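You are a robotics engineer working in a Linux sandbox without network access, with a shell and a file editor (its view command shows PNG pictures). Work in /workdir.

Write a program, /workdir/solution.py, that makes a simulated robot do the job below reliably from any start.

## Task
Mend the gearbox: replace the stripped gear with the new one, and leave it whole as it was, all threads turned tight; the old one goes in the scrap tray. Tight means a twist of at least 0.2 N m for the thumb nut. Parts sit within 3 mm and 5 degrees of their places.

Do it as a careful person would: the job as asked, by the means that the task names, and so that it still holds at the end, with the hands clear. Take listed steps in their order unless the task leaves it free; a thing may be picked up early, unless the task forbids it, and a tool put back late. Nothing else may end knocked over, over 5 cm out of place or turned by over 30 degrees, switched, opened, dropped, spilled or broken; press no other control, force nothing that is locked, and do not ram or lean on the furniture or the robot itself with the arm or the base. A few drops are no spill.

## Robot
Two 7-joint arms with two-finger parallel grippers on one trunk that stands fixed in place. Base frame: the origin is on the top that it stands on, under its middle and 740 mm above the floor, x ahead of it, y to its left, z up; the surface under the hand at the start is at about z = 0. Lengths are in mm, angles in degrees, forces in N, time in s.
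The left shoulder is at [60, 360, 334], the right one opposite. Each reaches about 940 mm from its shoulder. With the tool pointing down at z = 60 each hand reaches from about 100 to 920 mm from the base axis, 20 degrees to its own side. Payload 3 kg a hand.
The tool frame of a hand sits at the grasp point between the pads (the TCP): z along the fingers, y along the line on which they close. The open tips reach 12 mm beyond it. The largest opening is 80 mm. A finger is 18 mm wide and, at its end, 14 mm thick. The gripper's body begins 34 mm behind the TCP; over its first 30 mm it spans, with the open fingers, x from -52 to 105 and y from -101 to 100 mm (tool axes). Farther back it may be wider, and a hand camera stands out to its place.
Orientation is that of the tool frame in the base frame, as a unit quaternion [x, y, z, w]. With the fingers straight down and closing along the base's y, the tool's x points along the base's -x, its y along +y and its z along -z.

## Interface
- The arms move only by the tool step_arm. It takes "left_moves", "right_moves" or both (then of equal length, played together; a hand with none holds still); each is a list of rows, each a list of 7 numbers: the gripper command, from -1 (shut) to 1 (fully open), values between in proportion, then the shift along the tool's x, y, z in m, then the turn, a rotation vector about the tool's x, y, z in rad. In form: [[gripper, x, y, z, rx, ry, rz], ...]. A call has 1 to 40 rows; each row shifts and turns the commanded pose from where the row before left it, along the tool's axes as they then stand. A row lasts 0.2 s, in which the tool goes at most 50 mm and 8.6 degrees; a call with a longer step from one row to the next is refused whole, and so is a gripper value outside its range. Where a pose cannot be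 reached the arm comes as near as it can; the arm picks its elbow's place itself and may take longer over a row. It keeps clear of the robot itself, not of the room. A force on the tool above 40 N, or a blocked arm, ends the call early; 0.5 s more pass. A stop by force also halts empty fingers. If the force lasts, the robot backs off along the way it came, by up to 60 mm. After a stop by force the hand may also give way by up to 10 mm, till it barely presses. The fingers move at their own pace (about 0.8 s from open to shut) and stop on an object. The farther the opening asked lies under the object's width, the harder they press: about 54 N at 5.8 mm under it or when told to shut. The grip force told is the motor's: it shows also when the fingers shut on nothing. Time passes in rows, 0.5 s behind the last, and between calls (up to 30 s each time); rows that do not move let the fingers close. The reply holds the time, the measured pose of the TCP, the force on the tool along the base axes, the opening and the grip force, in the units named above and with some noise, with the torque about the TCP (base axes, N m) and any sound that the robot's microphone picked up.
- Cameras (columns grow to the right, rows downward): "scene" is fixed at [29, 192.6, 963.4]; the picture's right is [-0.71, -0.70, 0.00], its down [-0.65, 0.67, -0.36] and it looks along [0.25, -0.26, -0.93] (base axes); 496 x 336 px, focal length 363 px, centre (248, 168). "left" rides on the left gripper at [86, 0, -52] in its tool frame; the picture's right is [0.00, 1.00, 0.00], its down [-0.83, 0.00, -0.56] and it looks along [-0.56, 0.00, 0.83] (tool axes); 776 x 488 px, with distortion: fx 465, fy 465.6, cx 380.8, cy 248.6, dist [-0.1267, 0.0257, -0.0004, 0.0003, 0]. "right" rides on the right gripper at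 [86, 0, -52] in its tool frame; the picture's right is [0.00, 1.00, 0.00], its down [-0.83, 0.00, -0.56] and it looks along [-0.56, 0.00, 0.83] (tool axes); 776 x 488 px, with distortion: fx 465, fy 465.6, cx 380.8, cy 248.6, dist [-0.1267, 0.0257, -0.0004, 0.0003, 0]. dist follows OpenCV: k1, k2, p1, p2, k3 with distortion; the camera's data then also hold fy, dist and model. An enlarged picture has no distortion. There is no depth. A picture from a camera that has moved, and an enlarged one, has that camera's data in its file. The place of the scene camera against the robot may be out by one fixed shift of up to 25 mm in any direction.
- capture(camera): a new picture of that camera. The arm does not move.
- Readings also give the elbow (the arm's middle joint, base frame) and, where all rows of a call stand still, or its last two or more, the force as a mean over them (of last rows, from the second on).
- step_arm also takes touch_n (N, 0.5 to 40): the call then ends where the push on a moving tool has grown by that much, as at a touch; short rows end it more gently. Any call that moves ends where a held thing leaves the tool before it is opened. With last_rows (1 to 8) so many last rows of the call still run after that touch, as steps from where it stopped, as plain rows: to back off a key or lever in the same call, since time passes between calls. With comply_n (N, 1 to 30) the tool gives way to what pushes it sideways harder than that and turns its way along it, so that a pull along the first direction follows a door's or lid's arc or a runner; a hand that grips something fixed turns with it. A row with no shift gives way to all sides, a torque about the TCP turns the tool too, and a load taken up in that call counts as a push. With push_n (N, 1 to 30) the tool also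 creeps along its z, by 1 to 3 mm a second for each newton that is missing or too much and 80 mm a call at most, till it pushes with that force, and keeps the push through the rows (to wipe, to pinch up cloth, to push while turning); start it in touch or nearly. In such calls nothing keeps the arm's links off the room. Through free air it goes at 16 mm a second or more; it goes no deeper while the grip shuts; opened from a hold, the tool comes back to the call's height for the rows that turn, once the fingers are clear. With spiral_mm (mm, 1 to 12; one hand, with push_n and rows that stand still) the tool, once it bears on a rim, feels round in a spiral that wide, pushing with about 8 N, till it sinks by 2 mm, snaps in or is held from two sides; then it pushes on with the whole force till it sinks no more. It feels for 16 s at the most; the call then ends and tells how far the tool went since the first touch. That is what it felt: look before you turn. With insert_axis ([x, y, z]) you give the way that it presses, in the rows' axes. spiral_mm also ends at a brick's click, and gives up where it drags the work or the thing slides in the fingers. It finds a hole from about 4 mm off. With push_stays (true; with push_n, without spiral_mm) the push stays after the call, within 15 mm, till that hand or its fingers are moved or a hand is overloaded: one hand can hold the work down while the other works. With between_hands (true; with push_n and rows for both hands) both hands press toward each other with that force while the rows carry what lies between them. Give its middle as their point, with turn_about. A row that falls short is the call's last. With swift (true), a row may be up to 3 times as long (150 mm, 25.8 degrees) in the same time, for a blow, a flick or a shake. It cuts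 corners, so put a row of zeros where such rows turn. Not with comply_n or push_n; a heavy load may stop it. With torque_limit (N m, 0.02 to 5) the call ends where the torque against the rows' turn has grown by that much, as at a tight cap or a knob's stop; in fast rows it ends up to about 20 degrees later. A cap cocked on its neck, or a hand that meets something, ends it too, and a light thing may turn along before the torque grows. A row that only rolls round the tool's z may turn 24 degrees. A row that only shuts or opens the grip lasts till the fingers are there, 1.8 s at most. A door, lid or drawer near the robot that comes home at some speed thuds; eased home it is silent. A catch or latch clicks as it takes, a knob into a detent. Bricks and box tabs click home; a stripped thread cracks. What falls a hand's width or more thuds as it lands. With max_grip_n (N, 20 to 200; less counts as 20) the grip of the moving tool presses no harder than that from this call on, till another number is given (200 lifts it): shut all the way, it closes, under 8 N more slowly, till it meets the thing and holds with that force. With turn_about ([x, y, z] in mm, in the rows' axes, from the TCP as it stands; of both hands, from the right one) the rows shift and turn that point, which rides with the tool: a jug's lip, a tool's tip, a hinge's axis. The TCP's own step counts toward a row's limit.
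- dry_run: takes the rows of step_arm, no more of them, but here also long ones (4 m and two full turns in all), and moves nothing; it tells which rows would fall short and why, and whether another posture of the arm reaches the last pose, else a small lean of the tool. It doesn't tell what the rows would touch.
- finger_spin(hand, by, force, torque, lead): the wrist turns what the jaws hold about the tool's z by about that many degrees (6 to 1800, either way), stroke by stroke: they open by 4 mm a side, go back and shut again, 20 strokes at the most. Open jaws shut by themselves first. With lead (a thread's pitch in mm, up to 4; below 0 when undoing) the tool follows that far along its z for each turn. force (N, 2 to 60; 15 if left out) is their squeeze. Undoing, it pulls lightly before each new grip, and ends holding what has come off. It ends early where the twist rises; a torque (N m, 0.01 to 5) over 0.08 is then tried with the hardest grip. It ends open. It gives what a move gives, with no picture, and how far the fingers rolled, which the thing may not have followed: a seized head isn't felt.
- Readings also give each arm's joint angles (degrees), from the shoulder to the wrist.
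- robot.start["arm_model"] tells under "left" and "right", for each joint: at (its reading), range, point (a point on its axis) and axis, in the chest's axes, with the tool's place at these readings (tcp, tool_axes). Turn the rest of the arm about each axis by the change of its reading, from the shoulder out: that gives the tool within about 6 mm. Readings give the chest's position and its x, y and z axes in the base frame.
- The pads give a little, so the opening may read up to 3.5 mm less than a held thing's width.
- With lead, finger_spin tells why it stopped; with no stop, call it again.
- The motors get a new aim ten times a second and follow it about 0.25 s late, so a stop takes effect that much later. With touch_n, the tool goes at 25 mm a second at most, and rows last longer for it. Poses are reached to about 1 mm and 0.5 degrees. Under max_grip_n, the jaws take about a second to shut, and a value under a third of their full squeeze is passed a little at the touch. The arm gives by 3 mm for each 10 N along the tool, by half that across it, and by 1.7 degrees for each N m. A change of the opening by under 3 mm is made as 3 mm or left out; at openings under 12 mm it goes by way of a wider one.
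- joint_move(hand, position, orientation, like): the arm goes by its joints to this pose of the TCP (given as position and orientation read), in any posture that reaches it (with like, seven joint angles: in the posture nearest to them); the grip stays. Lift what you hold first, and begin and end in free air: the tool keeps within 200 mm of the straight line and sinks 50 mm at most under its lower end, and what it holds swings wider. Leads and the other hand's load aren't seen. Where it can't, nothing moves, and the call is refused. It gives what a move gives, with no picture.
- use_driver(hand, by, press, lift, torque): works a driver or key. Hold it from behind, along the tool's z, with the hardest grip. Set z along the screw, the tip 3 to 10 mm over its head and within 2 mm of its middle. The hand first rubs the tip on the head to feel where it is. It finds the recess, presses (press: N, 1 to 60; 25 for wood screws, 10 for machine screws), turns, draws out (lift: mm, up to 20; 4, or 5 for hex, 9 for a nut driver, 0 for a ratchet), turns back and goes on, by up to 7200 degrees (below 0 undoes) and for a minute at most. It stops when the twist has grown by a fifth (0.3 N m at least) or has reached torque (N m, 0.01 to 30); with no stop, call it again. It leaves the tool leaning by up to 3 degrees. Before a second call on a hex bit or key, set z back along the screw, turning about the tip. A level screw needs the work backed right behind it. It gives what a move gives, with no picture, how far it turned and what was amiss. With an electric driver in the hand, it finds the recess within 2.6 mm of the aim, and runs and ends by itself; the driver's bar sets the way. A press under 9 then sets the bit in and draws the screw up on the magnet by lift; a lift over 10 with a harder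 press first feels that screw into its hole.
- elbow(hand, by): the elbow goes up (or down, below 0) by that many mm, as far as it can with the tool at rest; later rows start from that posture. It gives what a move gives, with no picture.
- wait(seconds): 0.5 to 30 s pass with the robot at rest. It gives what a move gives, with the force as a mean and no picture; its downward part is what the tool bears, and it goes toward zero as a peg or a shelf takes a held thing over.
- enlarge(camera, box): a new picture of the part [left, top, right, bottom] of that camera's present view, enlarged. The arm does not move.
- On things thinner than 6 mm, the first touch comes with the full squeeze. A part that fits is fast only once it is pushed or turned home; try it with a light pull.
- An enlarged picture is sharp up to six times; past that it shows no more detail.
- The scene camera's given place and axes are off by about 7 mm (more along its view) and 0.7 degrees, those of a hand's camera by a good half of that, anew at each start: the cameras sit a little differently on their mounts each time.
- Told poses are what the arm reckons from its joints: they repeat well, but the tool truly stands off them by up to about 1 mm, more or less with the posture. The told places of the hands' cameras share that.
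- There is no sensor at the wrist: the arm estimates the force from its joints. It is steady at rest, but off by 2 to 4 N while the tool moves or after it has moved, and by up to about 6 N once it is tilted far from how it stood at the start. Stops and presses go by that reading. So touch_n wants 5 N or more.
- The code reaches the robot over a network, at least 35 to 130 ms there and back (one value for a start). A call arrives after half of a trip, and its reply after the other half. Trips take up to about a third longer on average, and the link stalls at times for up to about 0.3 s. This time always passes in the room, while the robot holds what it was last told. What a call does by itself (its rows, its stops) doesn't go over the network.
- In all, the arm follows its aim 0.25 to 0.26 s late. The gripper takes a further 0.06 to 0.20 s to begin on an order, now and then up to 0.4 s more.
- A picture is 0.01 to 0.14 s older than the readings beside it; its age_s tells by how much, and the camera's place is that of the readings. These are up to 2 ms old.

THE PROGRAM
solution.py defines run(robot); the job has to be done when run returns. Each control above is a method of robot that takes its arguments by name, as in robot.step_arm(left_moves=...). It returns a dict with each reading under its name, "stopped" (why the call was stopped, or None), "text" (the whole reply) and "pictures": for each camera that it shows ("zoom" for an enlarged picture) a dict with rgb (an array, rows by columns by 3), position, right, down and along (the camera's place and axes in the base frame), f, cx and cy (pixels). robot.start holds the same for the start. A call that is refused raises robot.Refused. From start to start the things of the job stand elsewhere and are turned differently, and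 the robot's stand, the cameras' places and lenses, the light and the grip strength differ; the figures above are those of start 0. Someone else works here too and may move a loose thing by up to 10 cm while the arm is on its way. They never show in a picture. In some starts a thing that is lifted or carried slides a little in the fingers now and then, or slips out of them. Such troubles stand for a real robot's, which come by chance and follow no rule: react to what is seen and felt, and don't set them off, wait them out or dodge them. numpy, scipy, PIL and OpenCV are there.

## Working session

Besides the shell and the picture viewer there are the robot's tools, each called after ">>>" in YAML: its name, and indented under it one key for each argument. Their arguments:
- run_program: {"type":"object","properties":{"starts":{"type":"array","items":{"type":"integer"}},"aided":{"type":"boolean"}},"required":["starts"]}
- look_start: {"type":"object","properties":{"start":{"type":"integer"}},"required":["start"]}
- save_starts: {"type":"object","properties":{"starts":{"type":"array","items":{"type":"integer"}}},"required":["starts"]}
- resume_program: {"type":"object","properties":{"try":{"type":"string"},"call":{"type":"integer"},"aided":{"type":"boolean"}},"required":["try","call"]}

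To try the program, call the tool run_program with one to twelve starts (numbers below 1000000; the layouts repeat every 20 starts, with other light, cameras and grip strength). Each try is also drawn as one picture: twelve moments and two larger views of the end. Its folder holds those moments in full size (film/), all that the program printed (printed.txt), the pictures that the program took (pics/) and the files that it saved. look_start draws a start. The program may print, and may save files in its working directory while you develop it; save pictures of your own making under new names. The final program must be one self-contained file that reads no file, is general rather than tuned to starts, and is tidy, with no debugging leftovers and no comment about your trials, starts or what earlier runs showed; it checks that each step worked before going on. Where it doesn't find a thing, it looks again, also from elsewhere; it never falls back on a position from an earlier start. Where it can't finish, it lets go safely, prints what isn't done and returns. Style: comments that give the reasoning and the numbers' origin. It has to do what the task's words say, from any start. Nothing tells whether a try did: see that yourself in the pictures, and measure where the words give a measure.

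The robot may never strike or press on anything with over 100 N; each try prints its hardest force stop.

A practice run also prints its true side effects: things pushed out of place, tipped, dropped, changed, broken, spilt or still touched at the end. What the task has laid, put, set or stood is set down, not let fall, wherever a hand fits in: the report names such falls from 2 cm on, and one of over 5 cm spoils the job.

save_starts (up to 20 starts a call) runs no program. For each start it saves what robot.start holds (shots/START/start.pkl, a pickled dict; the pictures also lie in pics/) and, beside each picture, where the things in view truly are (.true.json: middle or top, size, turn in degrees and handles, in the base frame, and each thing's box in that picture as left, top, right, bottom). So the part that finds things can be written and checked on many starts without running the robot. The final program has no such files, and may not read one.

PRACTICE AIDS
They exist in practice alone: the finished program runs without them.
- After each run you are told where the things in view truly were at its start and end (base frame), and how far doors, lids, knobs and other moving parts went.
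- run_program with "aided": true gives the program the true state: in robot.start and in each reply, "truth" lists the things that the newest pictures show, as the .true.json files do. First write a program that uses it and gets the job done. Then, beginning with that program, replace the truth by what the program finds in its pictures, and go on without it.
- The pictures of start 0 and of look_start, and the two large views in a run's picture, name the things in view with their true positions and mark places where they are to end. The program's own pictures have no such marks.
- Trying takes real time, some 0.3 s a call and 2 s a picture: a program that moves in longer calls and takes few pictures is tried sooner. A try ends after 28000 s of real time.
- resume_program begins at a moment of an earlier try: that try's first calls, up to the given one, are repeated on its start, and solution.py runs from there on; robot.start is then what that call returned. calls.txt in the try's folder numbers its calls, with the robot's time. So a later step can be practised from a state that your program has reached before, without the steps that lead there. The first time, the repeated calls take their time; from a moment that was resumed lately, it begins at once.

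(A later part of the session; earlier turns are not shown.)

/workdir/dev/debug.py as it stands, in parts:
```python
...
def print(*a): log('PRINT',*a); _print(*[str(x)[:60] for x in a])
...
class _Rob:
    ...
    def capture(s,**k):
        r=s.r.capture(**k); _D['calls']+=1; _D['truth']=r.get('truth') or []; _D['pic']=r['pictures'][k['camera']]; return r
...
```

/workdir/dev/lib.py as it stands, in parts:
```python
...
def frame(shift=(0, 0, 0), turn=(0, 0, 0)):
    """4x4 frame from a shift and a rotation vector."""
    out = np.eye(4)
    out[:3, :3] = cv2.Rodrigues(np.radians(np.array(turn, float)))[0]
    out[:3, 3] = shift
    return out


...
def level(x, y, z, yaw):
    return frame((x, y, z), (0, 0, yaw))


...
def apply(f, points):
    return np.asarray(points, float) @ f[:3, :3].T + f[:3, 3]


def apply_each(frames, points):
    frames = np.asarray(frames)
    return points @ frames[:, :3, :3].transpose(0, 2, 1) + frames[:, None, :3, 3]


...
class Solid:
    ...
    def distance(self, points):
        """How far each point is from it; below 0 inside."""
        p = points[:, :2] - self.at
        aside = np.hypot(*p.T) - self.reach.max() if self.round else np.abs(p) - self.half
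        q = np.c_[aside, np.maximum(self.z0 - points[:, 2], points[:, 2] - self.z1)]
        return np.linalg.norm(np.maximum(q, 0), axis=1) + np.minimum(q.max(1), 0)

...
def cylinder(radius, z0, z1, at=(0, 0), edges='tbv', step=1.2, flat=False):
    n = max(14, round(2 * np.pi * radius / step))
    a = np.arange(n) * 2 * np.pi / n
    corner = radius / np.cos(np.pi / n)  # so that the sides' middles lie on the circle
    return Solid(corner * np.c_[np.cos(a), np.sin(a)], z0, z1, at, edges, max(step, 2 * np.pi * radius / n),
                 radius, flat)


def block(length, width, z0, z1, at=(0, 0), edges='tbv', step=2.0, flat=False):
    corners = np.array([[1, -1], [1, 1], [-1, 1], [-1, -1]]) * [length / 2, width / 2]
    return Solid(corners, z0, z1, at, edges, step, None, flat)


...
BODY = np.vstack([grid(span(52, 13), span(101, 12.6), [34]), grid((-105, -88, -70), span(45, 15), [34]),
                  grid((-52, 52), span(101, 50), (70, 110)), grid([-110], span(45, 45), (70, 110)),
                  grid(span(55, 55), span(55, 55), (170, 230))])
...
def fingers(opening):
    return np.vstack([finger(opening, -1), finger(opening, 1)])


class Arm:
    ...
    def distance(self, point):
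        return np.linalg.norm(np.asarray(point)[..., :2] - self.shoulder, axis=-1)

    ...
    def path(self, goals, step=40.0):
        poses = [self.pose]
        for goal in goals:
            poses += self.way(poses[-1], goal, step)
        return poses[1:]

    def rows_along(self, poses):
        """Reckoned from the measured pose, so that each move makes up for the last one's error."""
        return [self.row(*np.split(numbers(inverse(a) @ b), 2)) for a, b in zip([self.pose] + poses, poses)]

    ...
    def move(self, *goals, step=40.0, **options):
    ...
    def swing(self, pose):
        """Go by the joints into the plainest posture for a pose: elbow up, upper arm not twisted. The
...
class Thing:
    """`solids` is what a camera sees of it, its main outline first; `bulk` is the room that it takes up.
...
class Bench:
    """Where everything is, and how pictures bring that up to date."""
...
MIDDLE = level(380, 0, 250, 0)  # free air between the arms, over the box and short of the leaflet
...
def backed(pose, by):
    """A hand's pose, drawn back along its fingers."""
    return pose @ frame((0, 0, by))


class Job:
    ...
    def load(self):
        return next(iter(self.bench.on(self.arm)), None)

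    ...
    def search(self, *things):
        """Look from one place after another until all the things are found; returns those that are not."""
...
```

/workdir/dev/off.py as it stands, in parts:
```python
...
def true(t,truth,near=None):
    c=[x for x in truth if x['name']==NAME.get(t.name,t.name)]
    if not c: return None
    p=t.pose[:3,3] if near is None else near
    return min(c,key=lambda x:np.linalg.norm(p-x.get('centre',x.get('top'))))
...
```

```bash
cd /workdir/dev; sed -n 1,215p see.py
```

```text
# ---------------------------------------------------------------- the things of the job
# Sizes were measured in enlarged pictures. The box's frame: origin on the table under its middle,
# x along the row of shafts toward the green gear. A part's frame: origin in the middle of its underside.

MODULE = 2.5
PLATE_TOP, POST_TOP, SHAFT_TOP, STUD_TOP = 27.6, 60.0, 64.0, 77.0
NUT_SEAT, NUT_LOOSE = 65.0, 71.0  # the thread rises 1 mm a turn; a free nut rests on its start
TRAY_FLOOR = 4.0
STUDS = (-102.0, 102.0)
SHAFTS = (-62.5, -22.5, 17.5, 62.5)
# Share of its edges that a thing must show, anywhere or where it is expected; a wrong match shows about a third.
SEEN, EXPECTED = 0.5, 0.42
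FINE = 3.5  # the grid on which parts are searched for: under the pitch of their teeth
# Ranges of yellowness. Brass has 0.24 (0.12 in glare), the stripped gear 0.17, the board 0.1, the table 0.03.
YELLOW, PALE, BLUE, ANY = (0.1, 1), (-0.05, 0.09), (-1, -0.05), (-1, 1)


def wheel(teeth, z0, z1, turn=0.0):
    """A spur wheel, first tooth at `turn`; a flank runs straight from root to pitch circle to tip."""
    r = MODULE * teeth / 2
    flank = np.array([(r - 3.1, 1.7), (r, 1.8), (r + 2.25, 0.7)])
    tooth = np.vstack([flank * [1, -1], flank[::-1]])
    outline = [tooth @ level(0, 0, 0, turn + 360 * k / teeth)[:2, :2].T for k in range(teeth)]
    return Solid(np.vstack(outline), z0, z1, edges='tb', step=2.5)


def ring(radius, z, at=(0, 0), edges='t'):
    """The rim of a hole or of a screw's head, in a face that looks up ('t') or down ('b')."""
    return cylinder(radius, z - 0.05, z + 0.05, at, edges, flat=True)


class Thing:
    """`solids` is what a camera sees of it, its main outline first; `bulk` is the room that it takes up.
    `local` is its frame on its carrier (the box, a hand or none), and None while its place is unknown."""

    def __init__(self, name, solids, bulk=None, local=None):
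        self.name, self.solids, self.group = name, solids, [(solids, np.eye(4))]
        self.bulk = bulk or [solid for solid in solids if solid.z1 - solid.z0 > 1]
        self.corners = np.vstack([solid.corners for solid in self.bulk])
        self.low, self.high = self.corners.min(0), self.corners.max(0)
        self.middle = (self.low + self.high) / 2
        self.carrier, self.local = None, local

    @property
    def pose(self):
        if self.carrier is None:
            return self.local
        return None if self.carrier.pose is None else self.carrier.pose @ self.local

    @property
    def place(self):
        return apply(self.pose, self.middle)

    def put(self, pose, carrier=None):
        self.carrier, self.local = carrier, pose if carrier is None else inverse(carrier.pose) @ pose

    def bodies(self):
        return [apply(self.pose, solid.corners) for solid in self.bulk]

    def distance(self, points):
        """How far the nearest of the points (last axis but one) is from it, up to 40 mm; below 0 inside."""
        local = apply(inverse(self.pose), points)
        near = ((local > self.low - 40) & (local < self.high + 40)).all(-1)
        gaps = np.full(near.shape, 40.0)
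        gaps[near] = np.min([gaps[near]] + [solid.distance(local[near]) for solid in self.bulk], axis=0)
        return gaps.min(-1)


# Ways to take one feature of a part: frames of the hand on the part, the width between the pads, and
# by how many mm the fingers are held back from their full depth.
Grips = namedtuple('Grips', 'frames width short')


def grips(centre, width, depth, angles, yaws=range(0, 360, 10), about=(0, 1, 0)):
    """The hand may be tipped by these angles, as a rule about the line on which the pads close. The TCP
    stays `depth` short of the centre."""
    frames = np.array([level(*centre, yaw) @ frame(turn=np.multiply(about, angle)) for yaw in yaws for angle in angles])
    return [Grips(frames @ frame((0, 0, depth + short)), width, short) for short in (0, 3)]


FROM_ABOVE, FROM_BELOW = span(18, 6), 180 + span(30, 6)


class Part(Thing):
    """A part of the gearbox. It slides down a pin at `along`, from the pin's `tip` to its `seat`, and
    looks the same after a turn by `pitch`. Loose, it may come to rest at any of the `tilts`."""

    def __init__(self, name, solids, tint, along, seat, tip, pitch, ways, tilts):
        super().__init__(name, solids)
        self.tint, self.along, self.seat, self.tip, self.pitch, self.ways = tint, along, seat, tip, pitch, ways
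        self.grip = frame(min(ways[0].frames, key=tilt)[:3, 3])  # where the TCP is, straight from above
        self.width = ways[0].width
        self.opening = self.width + 9
        self.footprint = grid(*(np.linspace(-h, h, 2 + int(h / 7.5)) for h in self.high[:2]), [5])
        self.phases = np.arange(0, pitch, 4.0) if 0 < pitch < 360 else [0]
        self.rests = [[self.resting(level(0, 0, 0, yaw) @ frame(turn=(0, angle, 0)))
                       for yaw in range(0, 360, 2 if pitch == 360 else 36 if angle % 180 else 360)] for angle in tilts]

    def resting(self, attitude):
        """Turned so, its pose with its middle over the origin and its lowest point at z = 0."""
        return frame((*-apply(attitude, self.middle)[:2], -apply(attitude, self.corners)[:, 2].min())) @ attitude

    def has_tint(self, yellowness):
        return (self.tint[0] < yellowness) & (yellowness < self.tint[1])


def gear(name, tint, wheels, height, shaft, seat):
    """Held by its hub, the fingertips end 9 mm under the hub's top, clear of the teeth; on edge or
    overturned, it is held by its big wheel. It may lie with one side on the board (16 degrees) or the
    box (32), lean on a shaft, or lie on its hub's end, or on the hub's edge and its teeth or their roots."""
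    solids = [wheel(*w) for w in wheels] + [cylinder(9, wheels[-1][2], height)]
    radius = solids[0].reach.max()
    ways = (grips((0, 0, height - 4.5), 18, 7.5, FROM_ABOVE) + grips((0, 0, 4), 2 * radius, 5, FROM_BELOW)
            + grips((0, 0, 4), 2 * radius, 5, np.r_[span(42, 14) - 90, span(42, 14) + 90]))
    tilts = (0, 16, 32, 48, 64, *(180 - np.degrees(np.arctan2(height - 8, radius - r)) for r in (14, 9)), 180)
    return Part(name, solids, tint, SHAFTS[shaft], seat, SHAFT_TOP, 360 / wheels[-1][0], ways, tilts)


def thumb_nut(stud):
    """A knurled disc on a neck. It may also rest on the edges of both (42 degrees), on its rim or its top.
    It is held by its rim; by its two faces only when it has rolled up against something."""
    solids = [cylinder(12.55, 5, 14, edges='tb'), cylinder(12.9, 5.5, 13.5, edges='v', flat=True),
              cylinder(7, 0, 5), ring(3.3, 14), ring(3.3, 0, edges='b')]
    ways = (grips((0, 0, 9.5), 24, 5.5, np.r_[span(72, 6), FROM_BELOW])
            + grips((0, 0, 7), 14, 6, (-90, 90), about=(1, 0, 0)))
    return Part('thumb nut', solids, YELLOW, stud, NUT_SEAT, STUD_TOP, 0, ways, (0, 42, 90, 180))


def clear_cover():
    """Its handle stands a little off the middle; that and its holes tell its ends apart. Held by the
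    handle's ends, the pads square it up."""
    solids = [block(232, 30, 0, 5, edges='tb', step=3, flat=True), block(21.7, 11.9, 5, 19, (-2.4, 0), step=1.2),
              *(ring(3.45, 5, (u, 0)) for u in STUDS + SHAFTS)]
    ways = grips((-2.4, 0, 13), 22, 7, FROM_ABOVE, (-90, 90))
    return Part('cover', solids, ANY, 0, POST_TOP, STUD_TOP, 360, ways, [0])


class Bench:
    """Where everything is, and how pictures bring that up to date."""

    def __init__(self):
        self.box = Thing('gearbox', [block(235.7, 90, 0, PLATE_TOP, edges='t', step=3)]
                         + [ring(3.25, 28.3, (u, v)) for u in (-108, 0, 108) for v in (-38, 38)]
                         + [cylinder(6.9, PLATE_TOP, POST_TOP, (u, 0), step=1.5) for u in STUDS]
                         + [cylinder(3, NUT_SEAT, STUD_TOP - 1, (u, 0), 'v') for u in STUDS]
                         + [cylinder(2, PLATE_TOP, SHAFT_TOP, (u, 0), 't') for u in SHAFTS])
        walls = [block(130, 4, 0, 28, (0, v)) for v in (-63, 63)] + [block(4, 130, 0, 28, (u, 0)) for u in (-63, 63)]
        self.tray = Thing('scrap tray', [block(127.5, 127.5, 27, 28, edges='t', step=4),
                                         block(124, 124, 1, 27, edges='b', step=4, flat=True)],
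                          [block(130, 130, 0, TRAY_FLOOR), *walls])
        self.board = Thing('gear board', [block(100, 110, 0, 9, edges='t', step=4), cylinder(3, 9, 24, edges='')])
        self.leaflet = Thing('leaflet', [block(297, 420, -1, 0, edges='t', step=6)], [block(297, 420, -150, 0)])
        self.table = Thing('table', [], [block(1600, 1600, -50, 0, edges='')], np.eye(4))
        stands = [block(190, 190, 0, 900, (25, y), '') for y in (-360, 360)] + [block(100, 100, 0, 900, edges='')]
        self.stands = Thing("robot's stands", [], stands, np.eye(4))

        double = [(20, 0, 8, 9), (10, 8, 19)]
        self.red = gear('red gear', ANY, [(12, 0, 8)], 30, 0, 29)
        self.old = gear('stripped gear', YELLOW, double, 30, 1, 29)
        self.new = gear('new gear', PALE, double, 30, 1, 29)
        self.blue = gear('blue gear', BLUE, [(22, 0, 8)], 20, 2, 39)
        self.green = gear('green gear', ANY, [(14, 0, 8)], 20, 3, 39)
        self.cover, self.nuts = clear_cover(), [thumb_nut(stud) for stud in STUDS]
        self.parts = [self.red, self.old, self.new, self.blue, self.green, self.cover, *self.nuts]
        self.things = [self.box, self.tray, self.board, self.leaflet, self.table, self.stands, *self.parts]
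        for part in self.parts:
            if part is not self.new:
                self.pin(part, part.seat, 0)
        self.pin(self.blue, self.blue.seat, self.blue.pitch / 2)

    def pin(self, part, z, turn):
        part.carrier, part.local = self.box, level(part.along, 0, z, turn)

    def on(self, carrier):
        return [part for part in self.parts if part.carrier is carrier]

    def held(self):
        return [part for part in self.parts if part.carrier not in (None, self.box)]

    def at_rest(self):
        return [thing for thing in self.things if thing.pose is not None and thing not in self.held()]

    def clearance(self, points, ignore=()):
        return np.min([thing.distance(points) for thing in self.at_rest() if thing not in ignore], axis=0)

    def box_group(self):
        return self.box.group + [(part.solids, part.local) for part in self.on(self.box)]

    def in_tray(self, part):
        return (part.carrier is None and part.pose is not None
                and np.abs(apply(inverse(self.tray.pose), part.place)[:2]).max() < 40)

    # ------------------------------------------------------------ things whose place is known roughly

    def see_box(self, view, radius=6, depth=0):
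        """Find the box near its last known place, and how each part in it sits and is turned."""
        clear, spread = view.behind(self.held()), (9, 9, 9, 3, 3, 3)
        poses = nearby(clear, self.box_group(), [self.box.pose @ level(0, 0, 0, a) for a in (-1.5, 0, 1.5)],
                       grid(span(radius, 1.5), span(radius, 1.5), span(depth, 6)))
        fit, before = best_fit(clear, self.box_group(), poses, spread), self.box.pose
        if fit.share >= EXPECTED:
            self.box.put(fit.pose)
            for part in self.on(self.box):
                self.see_fitted(view, part)
            fit = refine(clear, self.box_group(), fit.pose, spread, (4, 3, 2, 1.5))
        self.box.put(fit.pose if fit.share >= EXPECTED else before)
        return fit.share >= EXPECTED

    def see_fitted(self, view, part):
        """Is the part on its pin? Notes its height there and, for a gear, how it is turned."""
        view = view.behind([other for other in self.on(self.box) + self.held() if other is not part])
        guesses = [self.box.pose @ level(part.along, 0, part.seat, phase) for phase in part.phases]
        poses = nearby(view, part.group, guesses, grid([0], [0], np.arange(0, 10)), 2)
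```

```bash
cd /workdir/dev; grep -n "^def \|^class \|    def " core.py; grep -n "def leaning" -A14 core.py; grep -n "^class Solid" -A60 core.py | head -130
```

```text
22:def frame(shift=(0, 0, 0), turn=(0, 0, 0)):
30:def numbers(f):
35:def level(x, y, z, yaw):
39:def inverse(f):
46:def apply(f, points):
50:def apply_each(frames, points):
55:def raised(f, by):
59:def shifted(f, shifts):
65:def heading(f):
70:def tilt(f):
74:def lean(f):
79:def leaning(position, turn, yaw):
83:def apart(f, g):
88:def wrap(angle, period=360.0):
92:def grid(*axes):
96:def span(radius, step):
100:def unit(v):
107:class Solid:
111:    def __init__(self, outline, z0, z1, at=(0, 0), edges='tbv', step=1.5, radius=None, flat=False):
141:    def distance(self, points):
148:    def heights(self):
152:    def rows_from(self, eye):
164:    def hides(self, points, eye):
184:def cylinder(radius, z0, z1, at=(0, 0), edges='tbv', step=1.2, flat=False):
192:def block(length, width, z0, z1, at=(0, 0), edges='tbv', step=2.0, flat=False):
199:class View:
202:    def __init__(self, picture):
220:    def lens(self, p):
230:    def pixels(self, points):
233:    def shows(self, uv, margin=3):
238:    def without(self, bodies, margin=3):
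249:    def behind(self, things):
255:    def in_frame(self, f):
261:    def scale(self, points):
265:    def sample(self, points):
269:    def around(self, points):
274:    def dark_at(self, points):
278:    def colours(self, points):
283:    def yellowness(self, points):
288:    def edge_strength(self, uv, normal):
295:    def edge_maps(self, slack):
312:def likeness(view, rows, frames, slack):
328:def edges_in_view(view, group, pose):
350:def project_edges(view, rows, f):
356:def nearest_edges(view, uv, normal, reach):
377:def best(fits):
381:def refine(view, group, pose, spread, reaches=(6, 4, 3, 2, 1.5)):
387:    def moved(y):
390:    def matches(reach):
412:def best_fit(view, group, poses, spread):
416:def thinned(rows, count):
420:def sweep(view, outlines, attitudes, places, step, count, facing=0.0):
438:def nearby(view, group, guesses, shifts, count=1):
79:def leaning(position, turn, yaw):
80-    return frame(position, turn) @ level(0, 0, 0, yaw)
81-
82-
83-def apart(f, g):
84-    """How much two frames differ, a degree counting as a millimetre."""
85-    return np.linalg.norm(numbers(inverse(f) @ g))
86-
87-
88-def wrap(angle, period=360.0):
89-    return (angle + period / 2) % period - period / 2
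90-
91-
92-def grid(*axes):
93-    return np.stack(np.meshgrid(*axes, indexing='ij'), -1).reshape(-1, len(axes)).astype(float)
107:class Solid:
108-    """An upright prism with a star-shaped outline. `edges` names the edges worth looking for:
109-    t(op), b(ottom), v(ertical; of a round solid, its two contour lines). A `flat` one hides nothing."""
110-
111-    def __init__(self, outline, z0, z1, at=(0, 0), edges='tbv', step=1.5, radius=None, flat=False):
112-        self.z0, self.z1, self.at, self.radius, self.flat = z0, z1, np.array(at, float), radius, flat
113-        self.edges, self.step = edges, step
114-        a = np.array(outline, float)
115-        self.outline = a + self.at
116-        d = np.roll(a, -1, 0) - a
117-        out = unit(np.c_[d[:, 1], -d[:, 0], np.zeros(len(a))])
118-        rows = []
119-        for i in range(len(a)):
120-            n = max(1, round(np.linalg.norm(d[i]) / step))
121-            for s in (np.arange(n) + 0.5) / n:
122-                for key, z, up in (('t', z1, 1), ('b', z0, -1)):
123-                    if key in edges:
124-                        rows.append([*(self.outline[i] + s * d[i]), z, *unit(d[i]), 0, *out[i], 0, 0, up])
125-            if 'v' in edges and radius is None:
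126-                rows += [[*self.outline[i], z, 0, 0, 1, *out[i], *out[i - 1]] for z in self.heights()]
127-        # A row: point, direction of the edge, and the normals of the two faces that meet there.
128-        self.rows = np.array(rows, float).reshape(-1, 12)
129-        dense = (a[:, None] + np.linspace(0, 1, 40)[:, None] * d[:, None]).reshape(-1, 2)
130-        self.reach = np.interp(np.arange(720) * np.pi / 360 - np.pi, np.arctan2(dense[:, 1], dense[:, 0]),
131-                               np.hypot(*dense.T), period=2 * np.pi)
132-        # As an obstacle it is a block, or else a full disc; `corners` lie round that, 12 mm apart or less.
133-        self.round, self.half = len(a) > 4, np.abs(a).max(0)
134-        if self.round:
135-            turns = np.arange(16) * np.pi / 8
136-            ring = self.reach.max() * np.c_[np.cos(turns), np.sin(turns)]
137-        else:
138-            ring = np.vstack([np.linspace(p, p + q, 1 + int(np.hypot(*q) / 12), False) for p, q in zip(a, d)])
139-        self.corners = np.array([[*p, z] for z in (z0, z1) for p in ring + self.at])
140-
141-    def distance(self, points):
142-        """How far each point is from it; below 0 inside."""
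143-        p = points[:, :2] - self.at
144-        aside = np.hypot(*p.T) - self.reach.max() if self.round else np.abs(p) - self.half
145-        q = np.c_[aside, np.maximum(self.z0 - points[:, 2], points[:, 2] - self.z1)]
146-        return np.linalg.norm(np.maximum(q, 0), axis=1) + np.minimum(q.max(1), 0)
147-
148-    def heights(self):
149-        n = max(1, round((self.z1 - self.z0) / self.step))
150-        return self.z0 + (np.arange(n) + 0.5) / n * (self.z1 - self.z0)
151-
152-    def rows_from(self, eye):
153-        one, other = (((eye - self.rows[:, :3]) * self.rows[:, k:k + 3]).sum(1) > 0 for k in (6, 9))
154-        rows = self.rows[one | other]
155-        to_eye = eye[:2] - self.at
156-        if self.radius and 'v' in self.edges and np.hypot(*to_eye) > 1.5 * self.radius:
157-            for side in (-1, 1):
158-                a = np.arctan2(to_eye[1], to_eye[0]) + side * np.arccos(self.radius / np.hypot(*to_eye))
159-                n = np.array([np.cos(a), np.sin(a), 0])
160-                rows = np.vstack([rows, [[*(self.at + self.radius * n[:2]), z, 0, 0, 1, *n, *n]
161-                                         for z in self.heights()]])
162-        return rows
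163-
164-    def hides(self, points, eye):
165-        """Which points lie behind this solid as seen from the eye."""
166-        p, d = points[:, :2] - self.at, eye - points
167-        dz = np.where(np.abs(d[:, 2]) < 1e-6, 1e-6, d[:, 2])
```

```bash
cd /workdir/dev; cat > x4.py <<'EOF'

def run(robot):
    import pickle,re
    pics={s: robot.capture(camera=s)['pictures'][s] for s in ('left','right')}
    robot.start['pictures']=pics
    job=Job(robot); L,R=job.arms; b=job.bench
    data=[]
    arm=L
    arm.move(arm.gate); arm.swing(MIDDLE); arm.opening=27
    for centre,phis,zs in (((60,-360),(0,30,60,90),(30,110)),((0,0),(0,-45),(30,))):
      for phi in phis:
        for z in zs:
          for yaw in range(0,360,30):
            for tip in (0,-28,28):
                u=np.array([np.cos(np.radians(phi)),np.sin(np.radians(phi))])
                line=[level(*(np.array(centre)+r*u),z,yaw)@frame(turn=(0,tip,0)) for r in np.arange(310,75,-8)]
                poses=arm.path([line[0]],49)
                k=int(np.ceil(len(poses)/10))
                poses=poses[::-1][::k][::-1]
                n=len(poses)
                poses=poses+line[1:]
                try: r=robot.dry_run(**{arm.side+'_moves':arm.rows_along(poses)})
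                except robot.Refused as e: print('REF',e); continue
                data.append((centre,phi,z,yaw,tip,n,np.array(poses),r['text'],[k for k in r if k not in('text','stopped','pictures')]))
    pickle.dump(data,open('scan.pkl','wb'))
    arm.swing(arm.gate); arm.move(arm.perch)
EOF
cat lib.py x4.py > ../solution.py; python -m py_compile ../solution.py
```

```text
(no output)
```

>>> resume_program:
  try: "045_start217"
  call: 234
  aided: true

```text
start 217: the program ran to its end; ended at 716 s after 366 calls; force stops 0; side effects: none; picture: runs/048_start217/film.png
truly, at the start (base frame, mm): gearbox base middle [388.0, -55.0, 39.0], turned -89.0 degrees; red gear middle [387.0, 8.0, 44.0], turned -89.0 degrees; new gear middle [276.0, -301.0, 22.0], turned -124.0 degrees; blue gear middle [388.0, -72.0, 49.0], turned -89.0 degrees; green gear middle [389.0, -117.0, 49.0], turned -89.0 degrees; clear cover middle [388.0, -55.0, 70.0], turned -89.0 degrees; thumb nut middle [387.0, 47.0, 72.0], turned -89.0 degrees; thumb nut middle [389.0, -157.0, 72.0], turned -89.0 degrees; stripped gear middle [391.0, -31.0, 44.0], turned -89.0 degrees; scrap top [296.0, 242.0, 4.0], turned -80.0 degrees; gearbox leaflet middle [583.0, -43.0, 133.0], turned -88.0 degrees; gear board middle [324.0, -244.0, 12.0], turned -95.0 degrees; scrap tray middle [296.0, 242.0, 14.0], turned -80.0 degrees
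truly, at the end (base frame, mm): gearbox base middle [388.0, -54.0, 39.0], turned -89.0 degrees; red gear middle [387.0, 9.0, 44.0], turned -89.0 degrees; new gear middle [185.0, -323.0, 15.0], turned -142.0 degrees; blue gear middle [181.0, -85.0, 10.0], turned -69.0 degrees; green gear middle [389.0, -116.0, 49.0], turned -89.0 degrees; clear cover middle [238.0, -29.0, 10.0], turned -60.0 degrees; thumb nut middle [252.0, 86.0, 7.0], turned -119.0 degrees; thumb nut middle [238.0, -155.0, 7.0], turned -145.0 degrees; stripped gear middle [295.0, 243.0, 19.0], turned 15.0 degrees; scrap top [296.0, 242.0, 4.0], turned -80.0 degrees
```

```bash
cd /workdir; cp dev/final_v1.py solution.py; ls runs/048*
```

```text
calls.txt
film
film.png
pics
printed.txt
scan.pkl
solution.py
```

```bash
cd /workdir/dev; cat > /tmp/f1.py <<'EOF'
import pickle,re,collections
from lib import *
D=pickle.load(open('../runs/048_start217/scan.pkl','rb'))
b=Bench()
rows=[]
why=collections.Counter()
P=np.vstack([BODY,fingers(27)])
for centre,phi,z,yaw,tip,n,poses,text,keys in D:
    m=re.search(r'\(row (\d+): ([^;]*);',text)
    if not m:
        why['ok']+=1; print(text,keys); continue
    i=int(m.group(1))-1; w=m.group(2); why[w]+=1
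    if i<n: why['early']+=1; continue
    ok,bad=poses[i-1],poses[i]
    rows.append((centre,phi,z,yaw,tip,w,ok,bad))
print(why)
pickle.dump(rows,open('/tmp/rows.pkl','wb'))
for centre in ((60,-360),(0,0)):
  for z in (30,110):
    for tip in (0,-28,28):
      for phi in (0,30,60,90,-45):
        R=[r for r in rows if r[0]==centre and r[1]==phi and r[2]==z and r[4]==tip]
        if R: print(centre,z,tip,phi,' '.join('%d:%s%d/%d'%(r[3],{'the arm would meet the other arm':'o',"the arm would meet the robot's body":'b'}.get(r[5],'j'),np.linalg.norm(r[6][:2,3]-centre),b.stands.distance(apply(r[6],P))) for r in R))
EOF
PYTHONPATH=.:$PYTHONPATH python /tmp/f1.py
```

```text
every row is in reach ['every row is in reach', 'truth']
every row is in reach ['every row is in reach', 'truth']
every row is in reach ['every row is in reach', 'truth']
every row is in reach ['every row is in reach', 'truth']
every row is in reach ['every row is in reach', 'truth']
every row is in reach ['every row is in reach', 'truth']
every row is in reach ['every row is in reach', 'truth']
every row is in reach ['every row is in reach', 'truth']
Counter({"the arm would meet the robot's body": 270, 'early': 78, 'the arm would meet the other arm': 61, 'the arm is stretched': 19, 'ok': 8, 'joint 7 at its end (1 is at the shoulder)': 2})
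(60, -360) 30 0 0 0:b214/40 30:b190/12 60:o230/40 90:b206/40 120:b190/16 150:b158/2 180:b158/40 210:b158/2 240:b190/16 270:b206/40 300:b190/16 330:b198/20
(60, -360) 30 0 30 0:b198/1 30:b214/7 60:o198/8 90:b198/10 120:b206/5 150:b198/16 180:b158/21 210:b158/4 240:b158/-16 270:b198/10 300:b214/13 330:b190/7
(60, -360) 30 0 60 0:b198/-12 30:b198/-17 60:b214/-4 90:b198/-5 120:b198/-18 150:b206/-3 180:b198/-12 210:b158/-7 240:b158/-5 270:b158/-13 300:b189/-25 330:b214/3
(60, -360) 30 0 90 180:b206/3
(60, -360) 30 -28 0 0:b238/21 30:o286/40 210:b134/-2 240:b174/11 270:b206/40 300:b222/26 330:b214/-9
(60, -360) 30 -28 30 0:b206/-38 30:b238/-6 90:b214/24 120:b206/16 150:b174/14 180:b134/26 210:b134/4 240:b134/-16 270:b174/-10 300:b206/6 330:b222/-2
(60, -360) 30 -28 60 0:b222/-3 30:b286/26 90:b222/-3 120:b222/-5 150:b206/-3 180:b174/-2 210:b134/-6 240:b134/-4 270:b134/-8 300:b166/-27 330:b206/-1
(60, -360) 30 -28 90 120:b214/-29 150:b222/-8 180:b206/3
(60, -360) 30 28 0 30:b158/9 60:b174/11 90:b206/40 120:b214/18 150:b214/-9 180:b214/-2
(60, -360) 30 28 30 0:b166/7 30:b174/1 60:b166/3 90:b174/-10 120:b206/6 150:b222/-2 180:b222/-24 210:b222/-14 240:b206/-16 270:b222/31 300:b206/16 330:b166/-5
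(60, -360) 30 28 60 0:b174/-2 30:b166/-20 60:b174/-10 90:b166/-22 120:b174/-20 150:b206/-1 180:b222/-3 210:o222/-28 240:b222/-27 270:o206/-14 300:b222/-5 330:b206/-3
(60, -360) 30 28 90 0:b206/3 300:b206/-29 330:b222/-8
(60, -360) 110 0 0 0:o182/12 30:o190/12 60:o238/40 90:b198/37 120:o182/8 150:o166/10 180:o166/40 210:o166/10 240:o190/16 270:b198/37 300:b182/8 330:o174/-3
(60, -360) 110 0 30 0:o158/-33 30:o182/-20 60:o230/36 90:b190/3 120:b206/5 150:b190/9 180:b142/7 210:o126/-14 240:b142/-28 270:b190/3 300:b198/-1 330:b190/7
(60, -360) 110 0 60 0:b189/-17 30:o166/-45 60:o198/-15 90:o166/-22 120:b189/-25 150:b206/-3 180:b189/-17 210:o166/-3 240:o166/1 270:o166/-6 300:b189/-25 330:b206/-3
(60, -360) 110 0 90 0:b198/2 90:o190/-15 120:o190/-22 150:o190/-18 180:o198/2 270:o190/9 300:b302/-40
(60, -360) 110 -28 0 0:o230/13 30:o278/40 210:b126/-10 240:b174/11 270:b206/40 300:b206/10 330:o206/-17
(60, -360) 110 -28 30 0:o238/-10 30:o246/-2 60:o310/40 90:o214/24 120:b206/16 150:b166/7 180:b126/19 210:o118/-7 240:b134/-16 270:b174/-10 300:b206/6 330:b206/-16
(60, -360) 110 -28 60 0:o222/-3 30:o278/19 90:b214/-7 120:b214/-9 150:b206/-3 180:b174/-2 210:o142/-2 240:b126/-11 270:b134/-8 300:b166/-27 330:b206/-1
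(60, -360) 110 -28 90 90:o310/-29 120:o270/9 150:b206/-24 180:b206/3 210:b174/-23
(60, -360) 110 28 0 30:o134/-14 60:b174/11 90:b206/40 120:b206/10 150:o206/-17 180:o230/13 210:o270/40
(60, -360) 110 28 30 0:b134/-20 30:o134/-27 60:o134/-21 90:b174/-10 120:b206/6 150:b206/-16 180:o238/-10 210:o238/-6 240:o238/10 270:o222/31 300:b206/16 330:b166/-5
(60, -360) 110 28 60 0:b166/-6 30:o142/-36 60:o134/-37 90:b134/-38 120:b166/-27 150:b206/-1 180:o222/-3 210:o278/19 240:o278/10 270:o214/-8 300:o222/-5 330:b206/-3
(60, -360) 110 28 90 0:b206/3 30:b174/-23 270:o310/-35 300:o262/-18 330:b206/-24
(0, 0) 30 0 0 0:b142/-18 30:b94/-44 60:b150/-13 90:b134/-16 120:b110/-45 150:b86/-32 180:b86/-19 210:b86/-32 240:b102/-49 270:b134/-16 300:b102/-49 330:b94/-44
(0, 0) 30 0 -45 0:b86/-44 30:b166/-5 60:b302/0 90:b86/-44 120:b86/-26 150:b86/-26 180:b86/-44 210:b134/-28 240:b134/-28 270:b86/-44 300:b134/-31 330:b134/-31
(0, 0) 30 -28 0 0:b190/-16 30:b206/-7 60:b238/40 90:b134/-16 120:b86/-38 240:b86/-38 270:b134/-16 300:b142/-31 330:b134/-37
(0, 0) 30 -28 -45 0:b294/-9 120:b294/4 180:b86/-19 210:b109/-44 240:b150/-17 270:b126/-39 300:b182/-29
(0, 0) 30 28 0 60:b86/-38 90:b134/-16 120:b142/-31 150:b126/-43 180:b150/-43 210:b118/-43 240:b142/-31 270:b134/-16 300:b86/-38
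(0, 0) 30 28 -45 0:b86/-34 30:b109/-44 60:b142/-23 90:b142/-47 120:b126/-27 150:b150/-30 210:b310/-32 240:b302/-32 300:b310/8
```

```bash
cd /workdir/dev; cat > /tmp/f2.py <<'EOF'
import pickle,glob,json
from lib import *
rows=[r for r in pickle.load(open('/tmp/rows.pkl','rb')) if r[0]==(60,-360) and 'meet' in r[5] and r[1]<=60]
P=np.vstack([BODY,fingers(27)])
edge=np.array([(r[6]+r[7])/2 for r in rows])
low=apply_each(edge,BODY)[...,2].min(-1)
def stats(name,bulk):
    t=Thing('s',[],bulk,np.eye(4))
    d=np.minimum(t.distance(apply_each(edge,P)),t.distance(apply_each(backed(edge,120),BODY)))
    print(name,'model clearance at the true limit: pct',np.percentile(d,[5,25,50,75,90,95]).round(), 'share>5',(d>5).mean().round(2))
    return d
blk=block(190,190,0,900,(25,-360),'')
stats('now',[blk])
for R in (80,90,95,100,105):
    d=stats(f'cyl{R}+blk',[blk,cylinder(R,0,900,(60,-360),'')])
    stats(f'cyl{R}',[cylinder(R,0,900,(60,-360),'')])
for R,x in ((110,45),(120,35),(130,25),(115,45)):
    stats(f'cyl{R}@{x}',[cylinder(R,0,900,(x,-360),'')])
d=stats('pick',[cylinder(100,0,900,(60,-360),'')])
for r,v in zip(rows,d):
    if v>5: print(r[1:6],round(np.linalg.norm(r[6][:2,3]-r[0])),round(v))
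EOF
PYTHONPATH=.:$PYTHONPATH python /tmp/f2.py; grep -n "stands\|behind(" see.py job.py; python - <<'EOF'
import glob,json,numpy as np
for s in range(20):
    fs=glob.glob(f'/workdir/shots/{s}/pics/*.true.json')+glob.glob(f'/workdir/shots/{s}/*.true.json')
    out={}
    for f in fs:
        j=json.load(open(f))
        L=j if isinstance(j,list) else j.get('things',j)
        for t in L:
            if isinstance(t,dict) and t.get('name') in('new gear','scrap tray'): out[t['name']]=t.get('middle')
    print(s,{k:(v[:2],round(min(np.hypot(v[0]-60,v[1]-y) for y in(360,-360)))) for k,v in out.items()})
EOF
```

```text
now model clearance at the true limit: pct [-49. -21.  -7.   5.  21.  40.] share>5 0.26
cyl80+blk model clearance at the true limit: pct [-59. -23.  -8.  -2.  10.  21.] share>5 0.13
cyl80 model clearance at the true limit: pct [-59. -13.   0.  12.  21.  21.] share>5 0.37
cyl90+blk model clearance at the true limit: pct [-69. -25. -15.  -6.   3.  11.] share>5 0.09
cyl90 model clearance at the true limit: pct [-69. -23. -10.   2.  11.  11.] share>5 0.22
cyl95+blk model clearance at the true limit: pct [-74. -28. -18.  -7.   2.   6.] share>5 0.08
cyl95 model clearance at the true limit: pct [-74. -28. -15.  -3.   6.   6.] share>5 0.19
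cyl100+blk model clearance at the true limit: pct [-79. -33. -21.  -9.   1.   1.] share>5 0.03
cyl100 model clearance at the true limit: pct [-79. -33. -20.  -8.   1.   1.] share>5 0.04
cyl105+blk model clearance at the true limit: pct [-84. -38. -25. -13.  -4.  -4.] share>5 0.02
cyl105 model clearance at the true limit: pct [-84. -38. -25. -13.  -4.  -4.] share>5 0.02
cyl110@45 model clearance at the true limit: pct [-75. -30. -22.  -7.   4.   6.] share>5 0.07
cyl120@35 model clearance at the true limit: pct [-77. -33. -24.  -7.   3.   6.] share>5 0.06
cyl130@25 model clearance at the true limit: pct [-81. -41. -25. -11.   2.   6.] share>5 0.06
cyl115@45 model clearance at the true limit: pct [-80. -35. -27. -12.  -1.   1.] share>5 0.03
pick model clearance at the true limit: pct [-79. -33. -20.  -8.   1.   1.] share>5 0.04
(0, 30, 60, 0, 'the arm would meet the other arm') 230 13
(0, 110, 60, 0, 'the arm would meet the other arm') 238 21
(0, 110, 180, 0, 'the arm would meet the other arm') 166 7
(30, 30, 300, 0, "the arm would meet the robot's body") 214 9
(30, 110, 60, 0, 'the arm would meet the other arm') 230 9
(30, 110, 60, -28, 'the arm would meet the other arm') 310 11
(60, 30, 330, 0, "the arm would meet the robot's body") 214 9
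(60, 110, 240, 0, 'the arm would meet the other arm') 166 7
see.py:132:    """Its handle stands a little off the middle; that and its holes tell its ends apart. Held by the
see.py:156:        stands = [block(190, 190, 0, 900, (25, y), '') for y in (-360, 360)] + [block(100, 100, 0, 900, edges='')]
see.py:157:        self.stands = Thing("robot's stands", [], stands, np.eye(4))
see.py:167:        self.things = [self.box, self.tray, self.board, self.leaflet, self.table, self.stands, *self.parts]
see.py:199:        clear, spread = view.behind(self.held()), (9, 9, 9, 3, 3, 3)
see.py:213:        view = view.behind([other for other in self.on(self.box) + self.held() if other is not part])
see.py:260:            clear = view.behind([thing for thing in self.at_rest() + self.held()
see.py:296:        view = view.behind(self.held())
see.py:328:        else:  # the leaflet, an A3 sheet that stands on its long edge and leans back by 27 degrees
see.py:346:        return places[self.stands.distance(places[:, None]) > 0]
see.py:349:        """A part may lie on the table, or on any wide top that stands on it."""
job.py:79:                room = min(bench.clearance(swept, [bench.stands]).min(), swept[..., 2].min() - 25, 10)
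job.py:80:                options.append((room, min(bench.stands.distance(swept).min(), 10), -height - detour, [start, via, end]))
job.py:116:        body = np.minimum(body, self.bench.stands.distance(apply_each(backed(poses, 2 * LOOK), BODY)))  # the forearm
job.py:354:        held askew stands as upright as the hand's room over the table allows; one that is held on edge
job.py:367:                 + 0.06 * np.minimum(poses[:, 0, 3] - 230, 0)  # if shifted toward the stands, it is still in reach
job.py:478:        elif height > part.tip - rest - 2.5:  # it stands on the pin's tipTraceback (most recent call last):
  File "<stdin>", line 10, in <module>
TypeError: 'NoneType' object is not subscriptable
```

```bash
cd /workdir/dev; sed -n 215,376p see.py; sed -n 236,256p core.py
```

```text
        poses = nearby(view, part.group, guesses, grid([0], [0], np.arange(0, 10)), 2)
        fit = best_fit(view, part.group, poses, (0.25, 0.25, 2, 0.05, 0.05, 4))
        if fit.share >= EXPECTED:
            local = inverse(self.box.pose) @ fit.pose
            self.pin(part, local[2, 3] if local[2, 3] > part.seat + 2.2 else part.seat,  # a fit errs by up to 1.5 mm
                     heading(local) if len(part.phases) > 1 else 0)
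        return fit.share >= EXPECTED

    def see_held(self, view, part):
        """Find how the part sits in the hand. It can have slid along the pads and tipped between them;
        a round one may also be turned. That it has slid far needs clearly better evidence."""
        view = view.in_frame(view.hand)
        spread = (0.4, 0.05, 2, 0.05, 2, 0.05) if part is self.cover else (2, 0.5, 2, 0.5, 3, 4)
        pivot = frame(apply(part.local, part.grip[:3, 3]))
        guesses = [pivot @ frame(turn=(0, tip, 0)) @ inverse(pivot) @ part.local @ level(0, 0, 0, phase)
                   for tip in (0, -8, 8) for phase in part.phases]
        shifts = grid(span(7, 1), [0], np.arange(-12, 6))
        slid = best_fit(view, part.group, nearby(view, part.group, guesses, shifts, 3), spread)
        fit = refine(view, part.group, part.local, spread)
        if slid.share > fit.share + 0.06:
            fit = slid
        if fit.share >= EXPECTED:
            part.local = self.best_half(view, part, fit, spread).pose
        return fit.share >= EXPECTED

    def best_half(self, view, part, fit, spread):
        """A double gear's big wheel also fits when the pinion is half a tooth off, so try both."""
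        if part in (self.old, self.new) or part is self.cover and part.carrier is None:  # the cover, end for end
            return best([fit, refine(view, part.group, fit.pose @ level(0, 0, 0, part.pitch / 2), spread)])
        return fit

    def see_loose(self, view, part):
        """Where it was, or else as far round that as it may have been moved, and a part's length more."""
        places = self.lying_places(part)
        near = np.linalg.norm(places[:, :2] - part.place[:2], axis=1) < 140
        return self.match_loose(view, part, [part.pose], 12) or self.find_part(view, part, places[near])

    def match_loose(self, view, part, poses, radius):
        """Look for a part within a radius of each pose, in all the ways in which it can rest. That it
        leans in some other way needs clearly better evidence."""
        shifts, fits = grid(span(radius, 1.5), span(radius, 1.5)), []
        firm, free = (5, 5, 3, 0.2, 0.2, 8), (5, 5, 3, 8, 8, 8)
        for pose in poses:
            middle = apply(pose, part.middle)
            sight = np.linspace(middle, view.pose[:3, 3], 20)
            clear = view.behind([thing for thing in self.at_rest() + self.held()
                                 if thing.solids and thing is not part and thing.distance(sight) < 40])
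            ground = frame((*middle[:2], apply(pose, part.corners)[:, 2].min()))
            ways = [([pose], [free])] + [(ground @ np.array(rest), [firm, free]) for rest in part.rests]
            if len(part.phases) > 1:  # a gear's big wheel also fits upside down
                ways.append(([pose @ frame((0, 0, 8), (0, 180, 0))], [free]))
            for guesses, spreads in ways:
                guesses = [guess @ level(0, 0, 0, phase) for guess in guesses for phase in part.phases]
                guesses = nearby(clear, part.group, guesses, shifts, 2)
                for spread in spreads:
                    fit = best_fit(clear, part.group, guesses, spread)
                    if fit.share >= SEEN and fit.weight > 15 and self.looks_like(view, part, fit):
                        fit = self.best_half(clear, part, fit, spread)
                        fits.append(fit._replace(weight=fit.weight * (1 if spread is firm else 0.85)))
        if fits:
            part.put(best(fits).pose)
            local = inverse(self.box.pose) @ part.pose
            if np.hypot(local[0, 3] - part.along, local[1, 3]) < 4 and tilt(local) < 10:  # on its own pin
                self.pin(part, local[2, 3], heading(local))
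        return bool(fits)

    def looks_like(self, view, part, fit):
        """Has it the part's colour? The clear cover's long edges fit on any straight edge, so its black
        handle must show, and it must not run through the box. A wheel seen edge-on fits there too, so it
        needs matches in every direction. A nut's few edges also fit on bits of the stripped gear or the
        board, so it must be yellower than four fifths of what surrounds it."""
        pose = fit.pose
        if part is self.cover:
            return (view.dark_at(apply(pose @ part.grip, grid(span(7, 7), span(3, 3), [-5]))).mean() > 0.7
                    and self.box.distance(apply(pose, grid(span(80, 10), [0], [5]))) > -4)
        inside = view.yellowness(apply(pose, part.bulk[0].corners * [0.7, 0.7, 1])).mean()
        around = view.yellowness(view.around(apply(pose, part.middle)))
        distinct = inside > np.percentile(around, 80) + 0.05 if part in self.nuts else fit.least > 4
        return part.has_tint(inside) and distinct

    def see_tray(self, view):
        view = view.behind(self.held())
        poses = nearby(view, self.tray.group, [self.tray.pose], grid(span(24, 1.5), span(24, 1.5)))
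        fit = best_fit(view, self.tray.group, poses + [self.tray.pose], (5, 5, 2, 0.3, 0.3, 3))
        if fit.share >= SEEN:
            self.tray.put(fit.pose)
        return fit.share >= SEEN

    # ------------------------------------------------------------ things that may be anywhere

    def find(self, view, thing):
        """Search the whole of a view for a thing; what is known to be something else is left out."""
        if thing in self.parts:
            return self.find_part(view, thing, self.lying_places(thing))
        # The tray and the board are searched for by their middles, so the gears that lie there stay in.
        kept = (thing, *self.on(thing), self.tray, self.old, self.board, self.new)
        others = [other for other in self.at_rest() + self.held() if other.solids and other not in kept]
        view = view.without([body for other in others for body in other.bodies()])
        group, spread = thing.group, (10, 10, 2, 0.5, 0.5, 5)

        def candidates(period, step, attitude=np.eye(4)):
            attitudes = [level(0, 0, 0, a) @ attitude for a in span(period / 2, step)]
            shifts = grid(span(21, 1.5), span(21, 1.5))
            return [pose for guess in sweep(view, thing.solids[:1], attitudes, self.table_places(7), 7, 4)
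                    for pose in nearby(view, group, [guess], shifts)]

        if thing is self.box:
            poses, group = [self.facing(view, pose) for pose in candidates(180, 4)], self.box_group()
        elif thing is self.tray:  # it is red
            poses = [pose for pose in candidates(90, 6)
                     if np.median(view.colours(apply(pose, grid(span(45, 45), span(45, 45), [0])))[:, 0]) > 0.48]
        elif thing is self.board:
            poses = candidates(180, 8)
        else:  # the leaflet, an A3 sheet that stands on its long edge and leans back by 27 degrees
            poses, spread = candidates(60, 2, frame(turn=(0, -63, 0)) @ frame((148.5, 0, 0))), (10, 10, 2, 1, 1, 3)
        fit = best_fit(view, group, poses, spread)
        if fit.share >= SEEN:
            thing.put(fit.pose)
        return fit.share >= SEEN

    def facing(self, view, pose):
        """The plate fits both ways round: tell by the red and the green gear, and by the blue one's side."""
        def colour(along, aside, z):
            return view.colours(apply(pose, grid(along + span(6, 6), (-aside, aside), [z]))).mean(0)

        lead = ((colour(SHAFTS[0], 11, 37) - colour(SHAFTS[3], 11, 47)) @ [1, -1, 0]
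                + (colour(SHAFTS[2], 21, 47) - colour(-SHAFTS[2], 21, 37)) @ [-1, 0, 1])
        return pose if lead > 0 else pose @ level(0, 0, 0, 180)

    def table_places(self, step):
        places = grid(np.arange(70, 640, step), span(500, step), [0])
        return places[self.stands.distance(places[:, None]) > 0]

    def lying_places(self, part):
        """A part may lie on the table, or on any wide top that stands on it."""
        places = [self.table_places(FINE)]
        for thing in (self.box, self.tray, self.board, *self.on(self.box)):
            if thing is not part and thing.pose is not None:
                places += [apply(thing.pose, grid(*(span(h, FINE) for h in solid.half), [solid.z1]))
                           for solid in thing.bulk if solid.half.min() > 12]
        return np.vstack(places)

    def find_part(self, view, part, places):
        """Search these places for a part, and its own pin."""
        alike = [other for other in self.at_rest() + self.held() if other is not part
                 and (other is self.leaflet or np.allclose(other.high, part.high))]  # its twin, and its pictures
        view = view.without([body for other in alike for body in other.bodies()])
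        if part is self.cover:  # flat, or with one end up on something and rolled to either side
            poses = []
            for pitch in (0, 8, 15, 22, 29):
                attitudes = [part.resting(level(0, 0, 0, yaw) @ frame(turn=(0, pitch, 0)) @ frame(turn=(roll, 0, 0)))
                             for roll in (0, -25, 25)[:3 if pitch else 1] for yaw in np.arange(0, 360, 2.5)]
                dark = view.dark_at(places + [0, 0, apply(attitudes[0], (0, 0, 15))[2]])
                poses += sweep(view, part.solids[:2], attitudes, places[dark], FINE, 2 if pitch else 4)
        else:
            tinted = part.has_tint(view.yellowness(places + [0, 0, part.middle[2] / 2]))
            facing = 0 if part in self.nuts else 0.4
            poses = sweep(view, part.solids[:1], sum(part.rests, []), places[tinted], FINE, 4, facing)
        if not any(other.along == part.along for other in self.on(self.box) if other is not part):
            poses.append(self.box.pose @ level(part.along, 0, part.seat + 3, 0))
        return self.match_loose(view, part, poses, 9)
        return inside & ~self.blind[np.clip(v, 0, self.size[1] - 1), np.clip(u, 0, self.size[0] - 1)]

    def without(self, bodies, margin=3):
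        """This view, blind where these convex bodies (each given by its corners) are."""
        cover = self.blind.astype(np.uint8)
        for corners in bodies:
            hull = cv2.convexHull(np.rint(self.pixels(corners)).astype(np.int32))
            cv2.fillConvexPoly(cover, hull, 1)
            cv2.polylines(cover, [hull], True, 1, 2 * margin + 1)
        view = copy.copy(self)
        view.blind = cover > 0
        return view

    def behind(self, things):
        """This view, with these things hiding whatever lies behind them."""
        view = copy.copy(self)
        view.screens = [(thing.bulk, inverse(self.pose) @ thing.pose) for thing in things]
        return view

    def in_frame(self, f):
        """This view, with places reckoned in that frame instead of the base's."""
```

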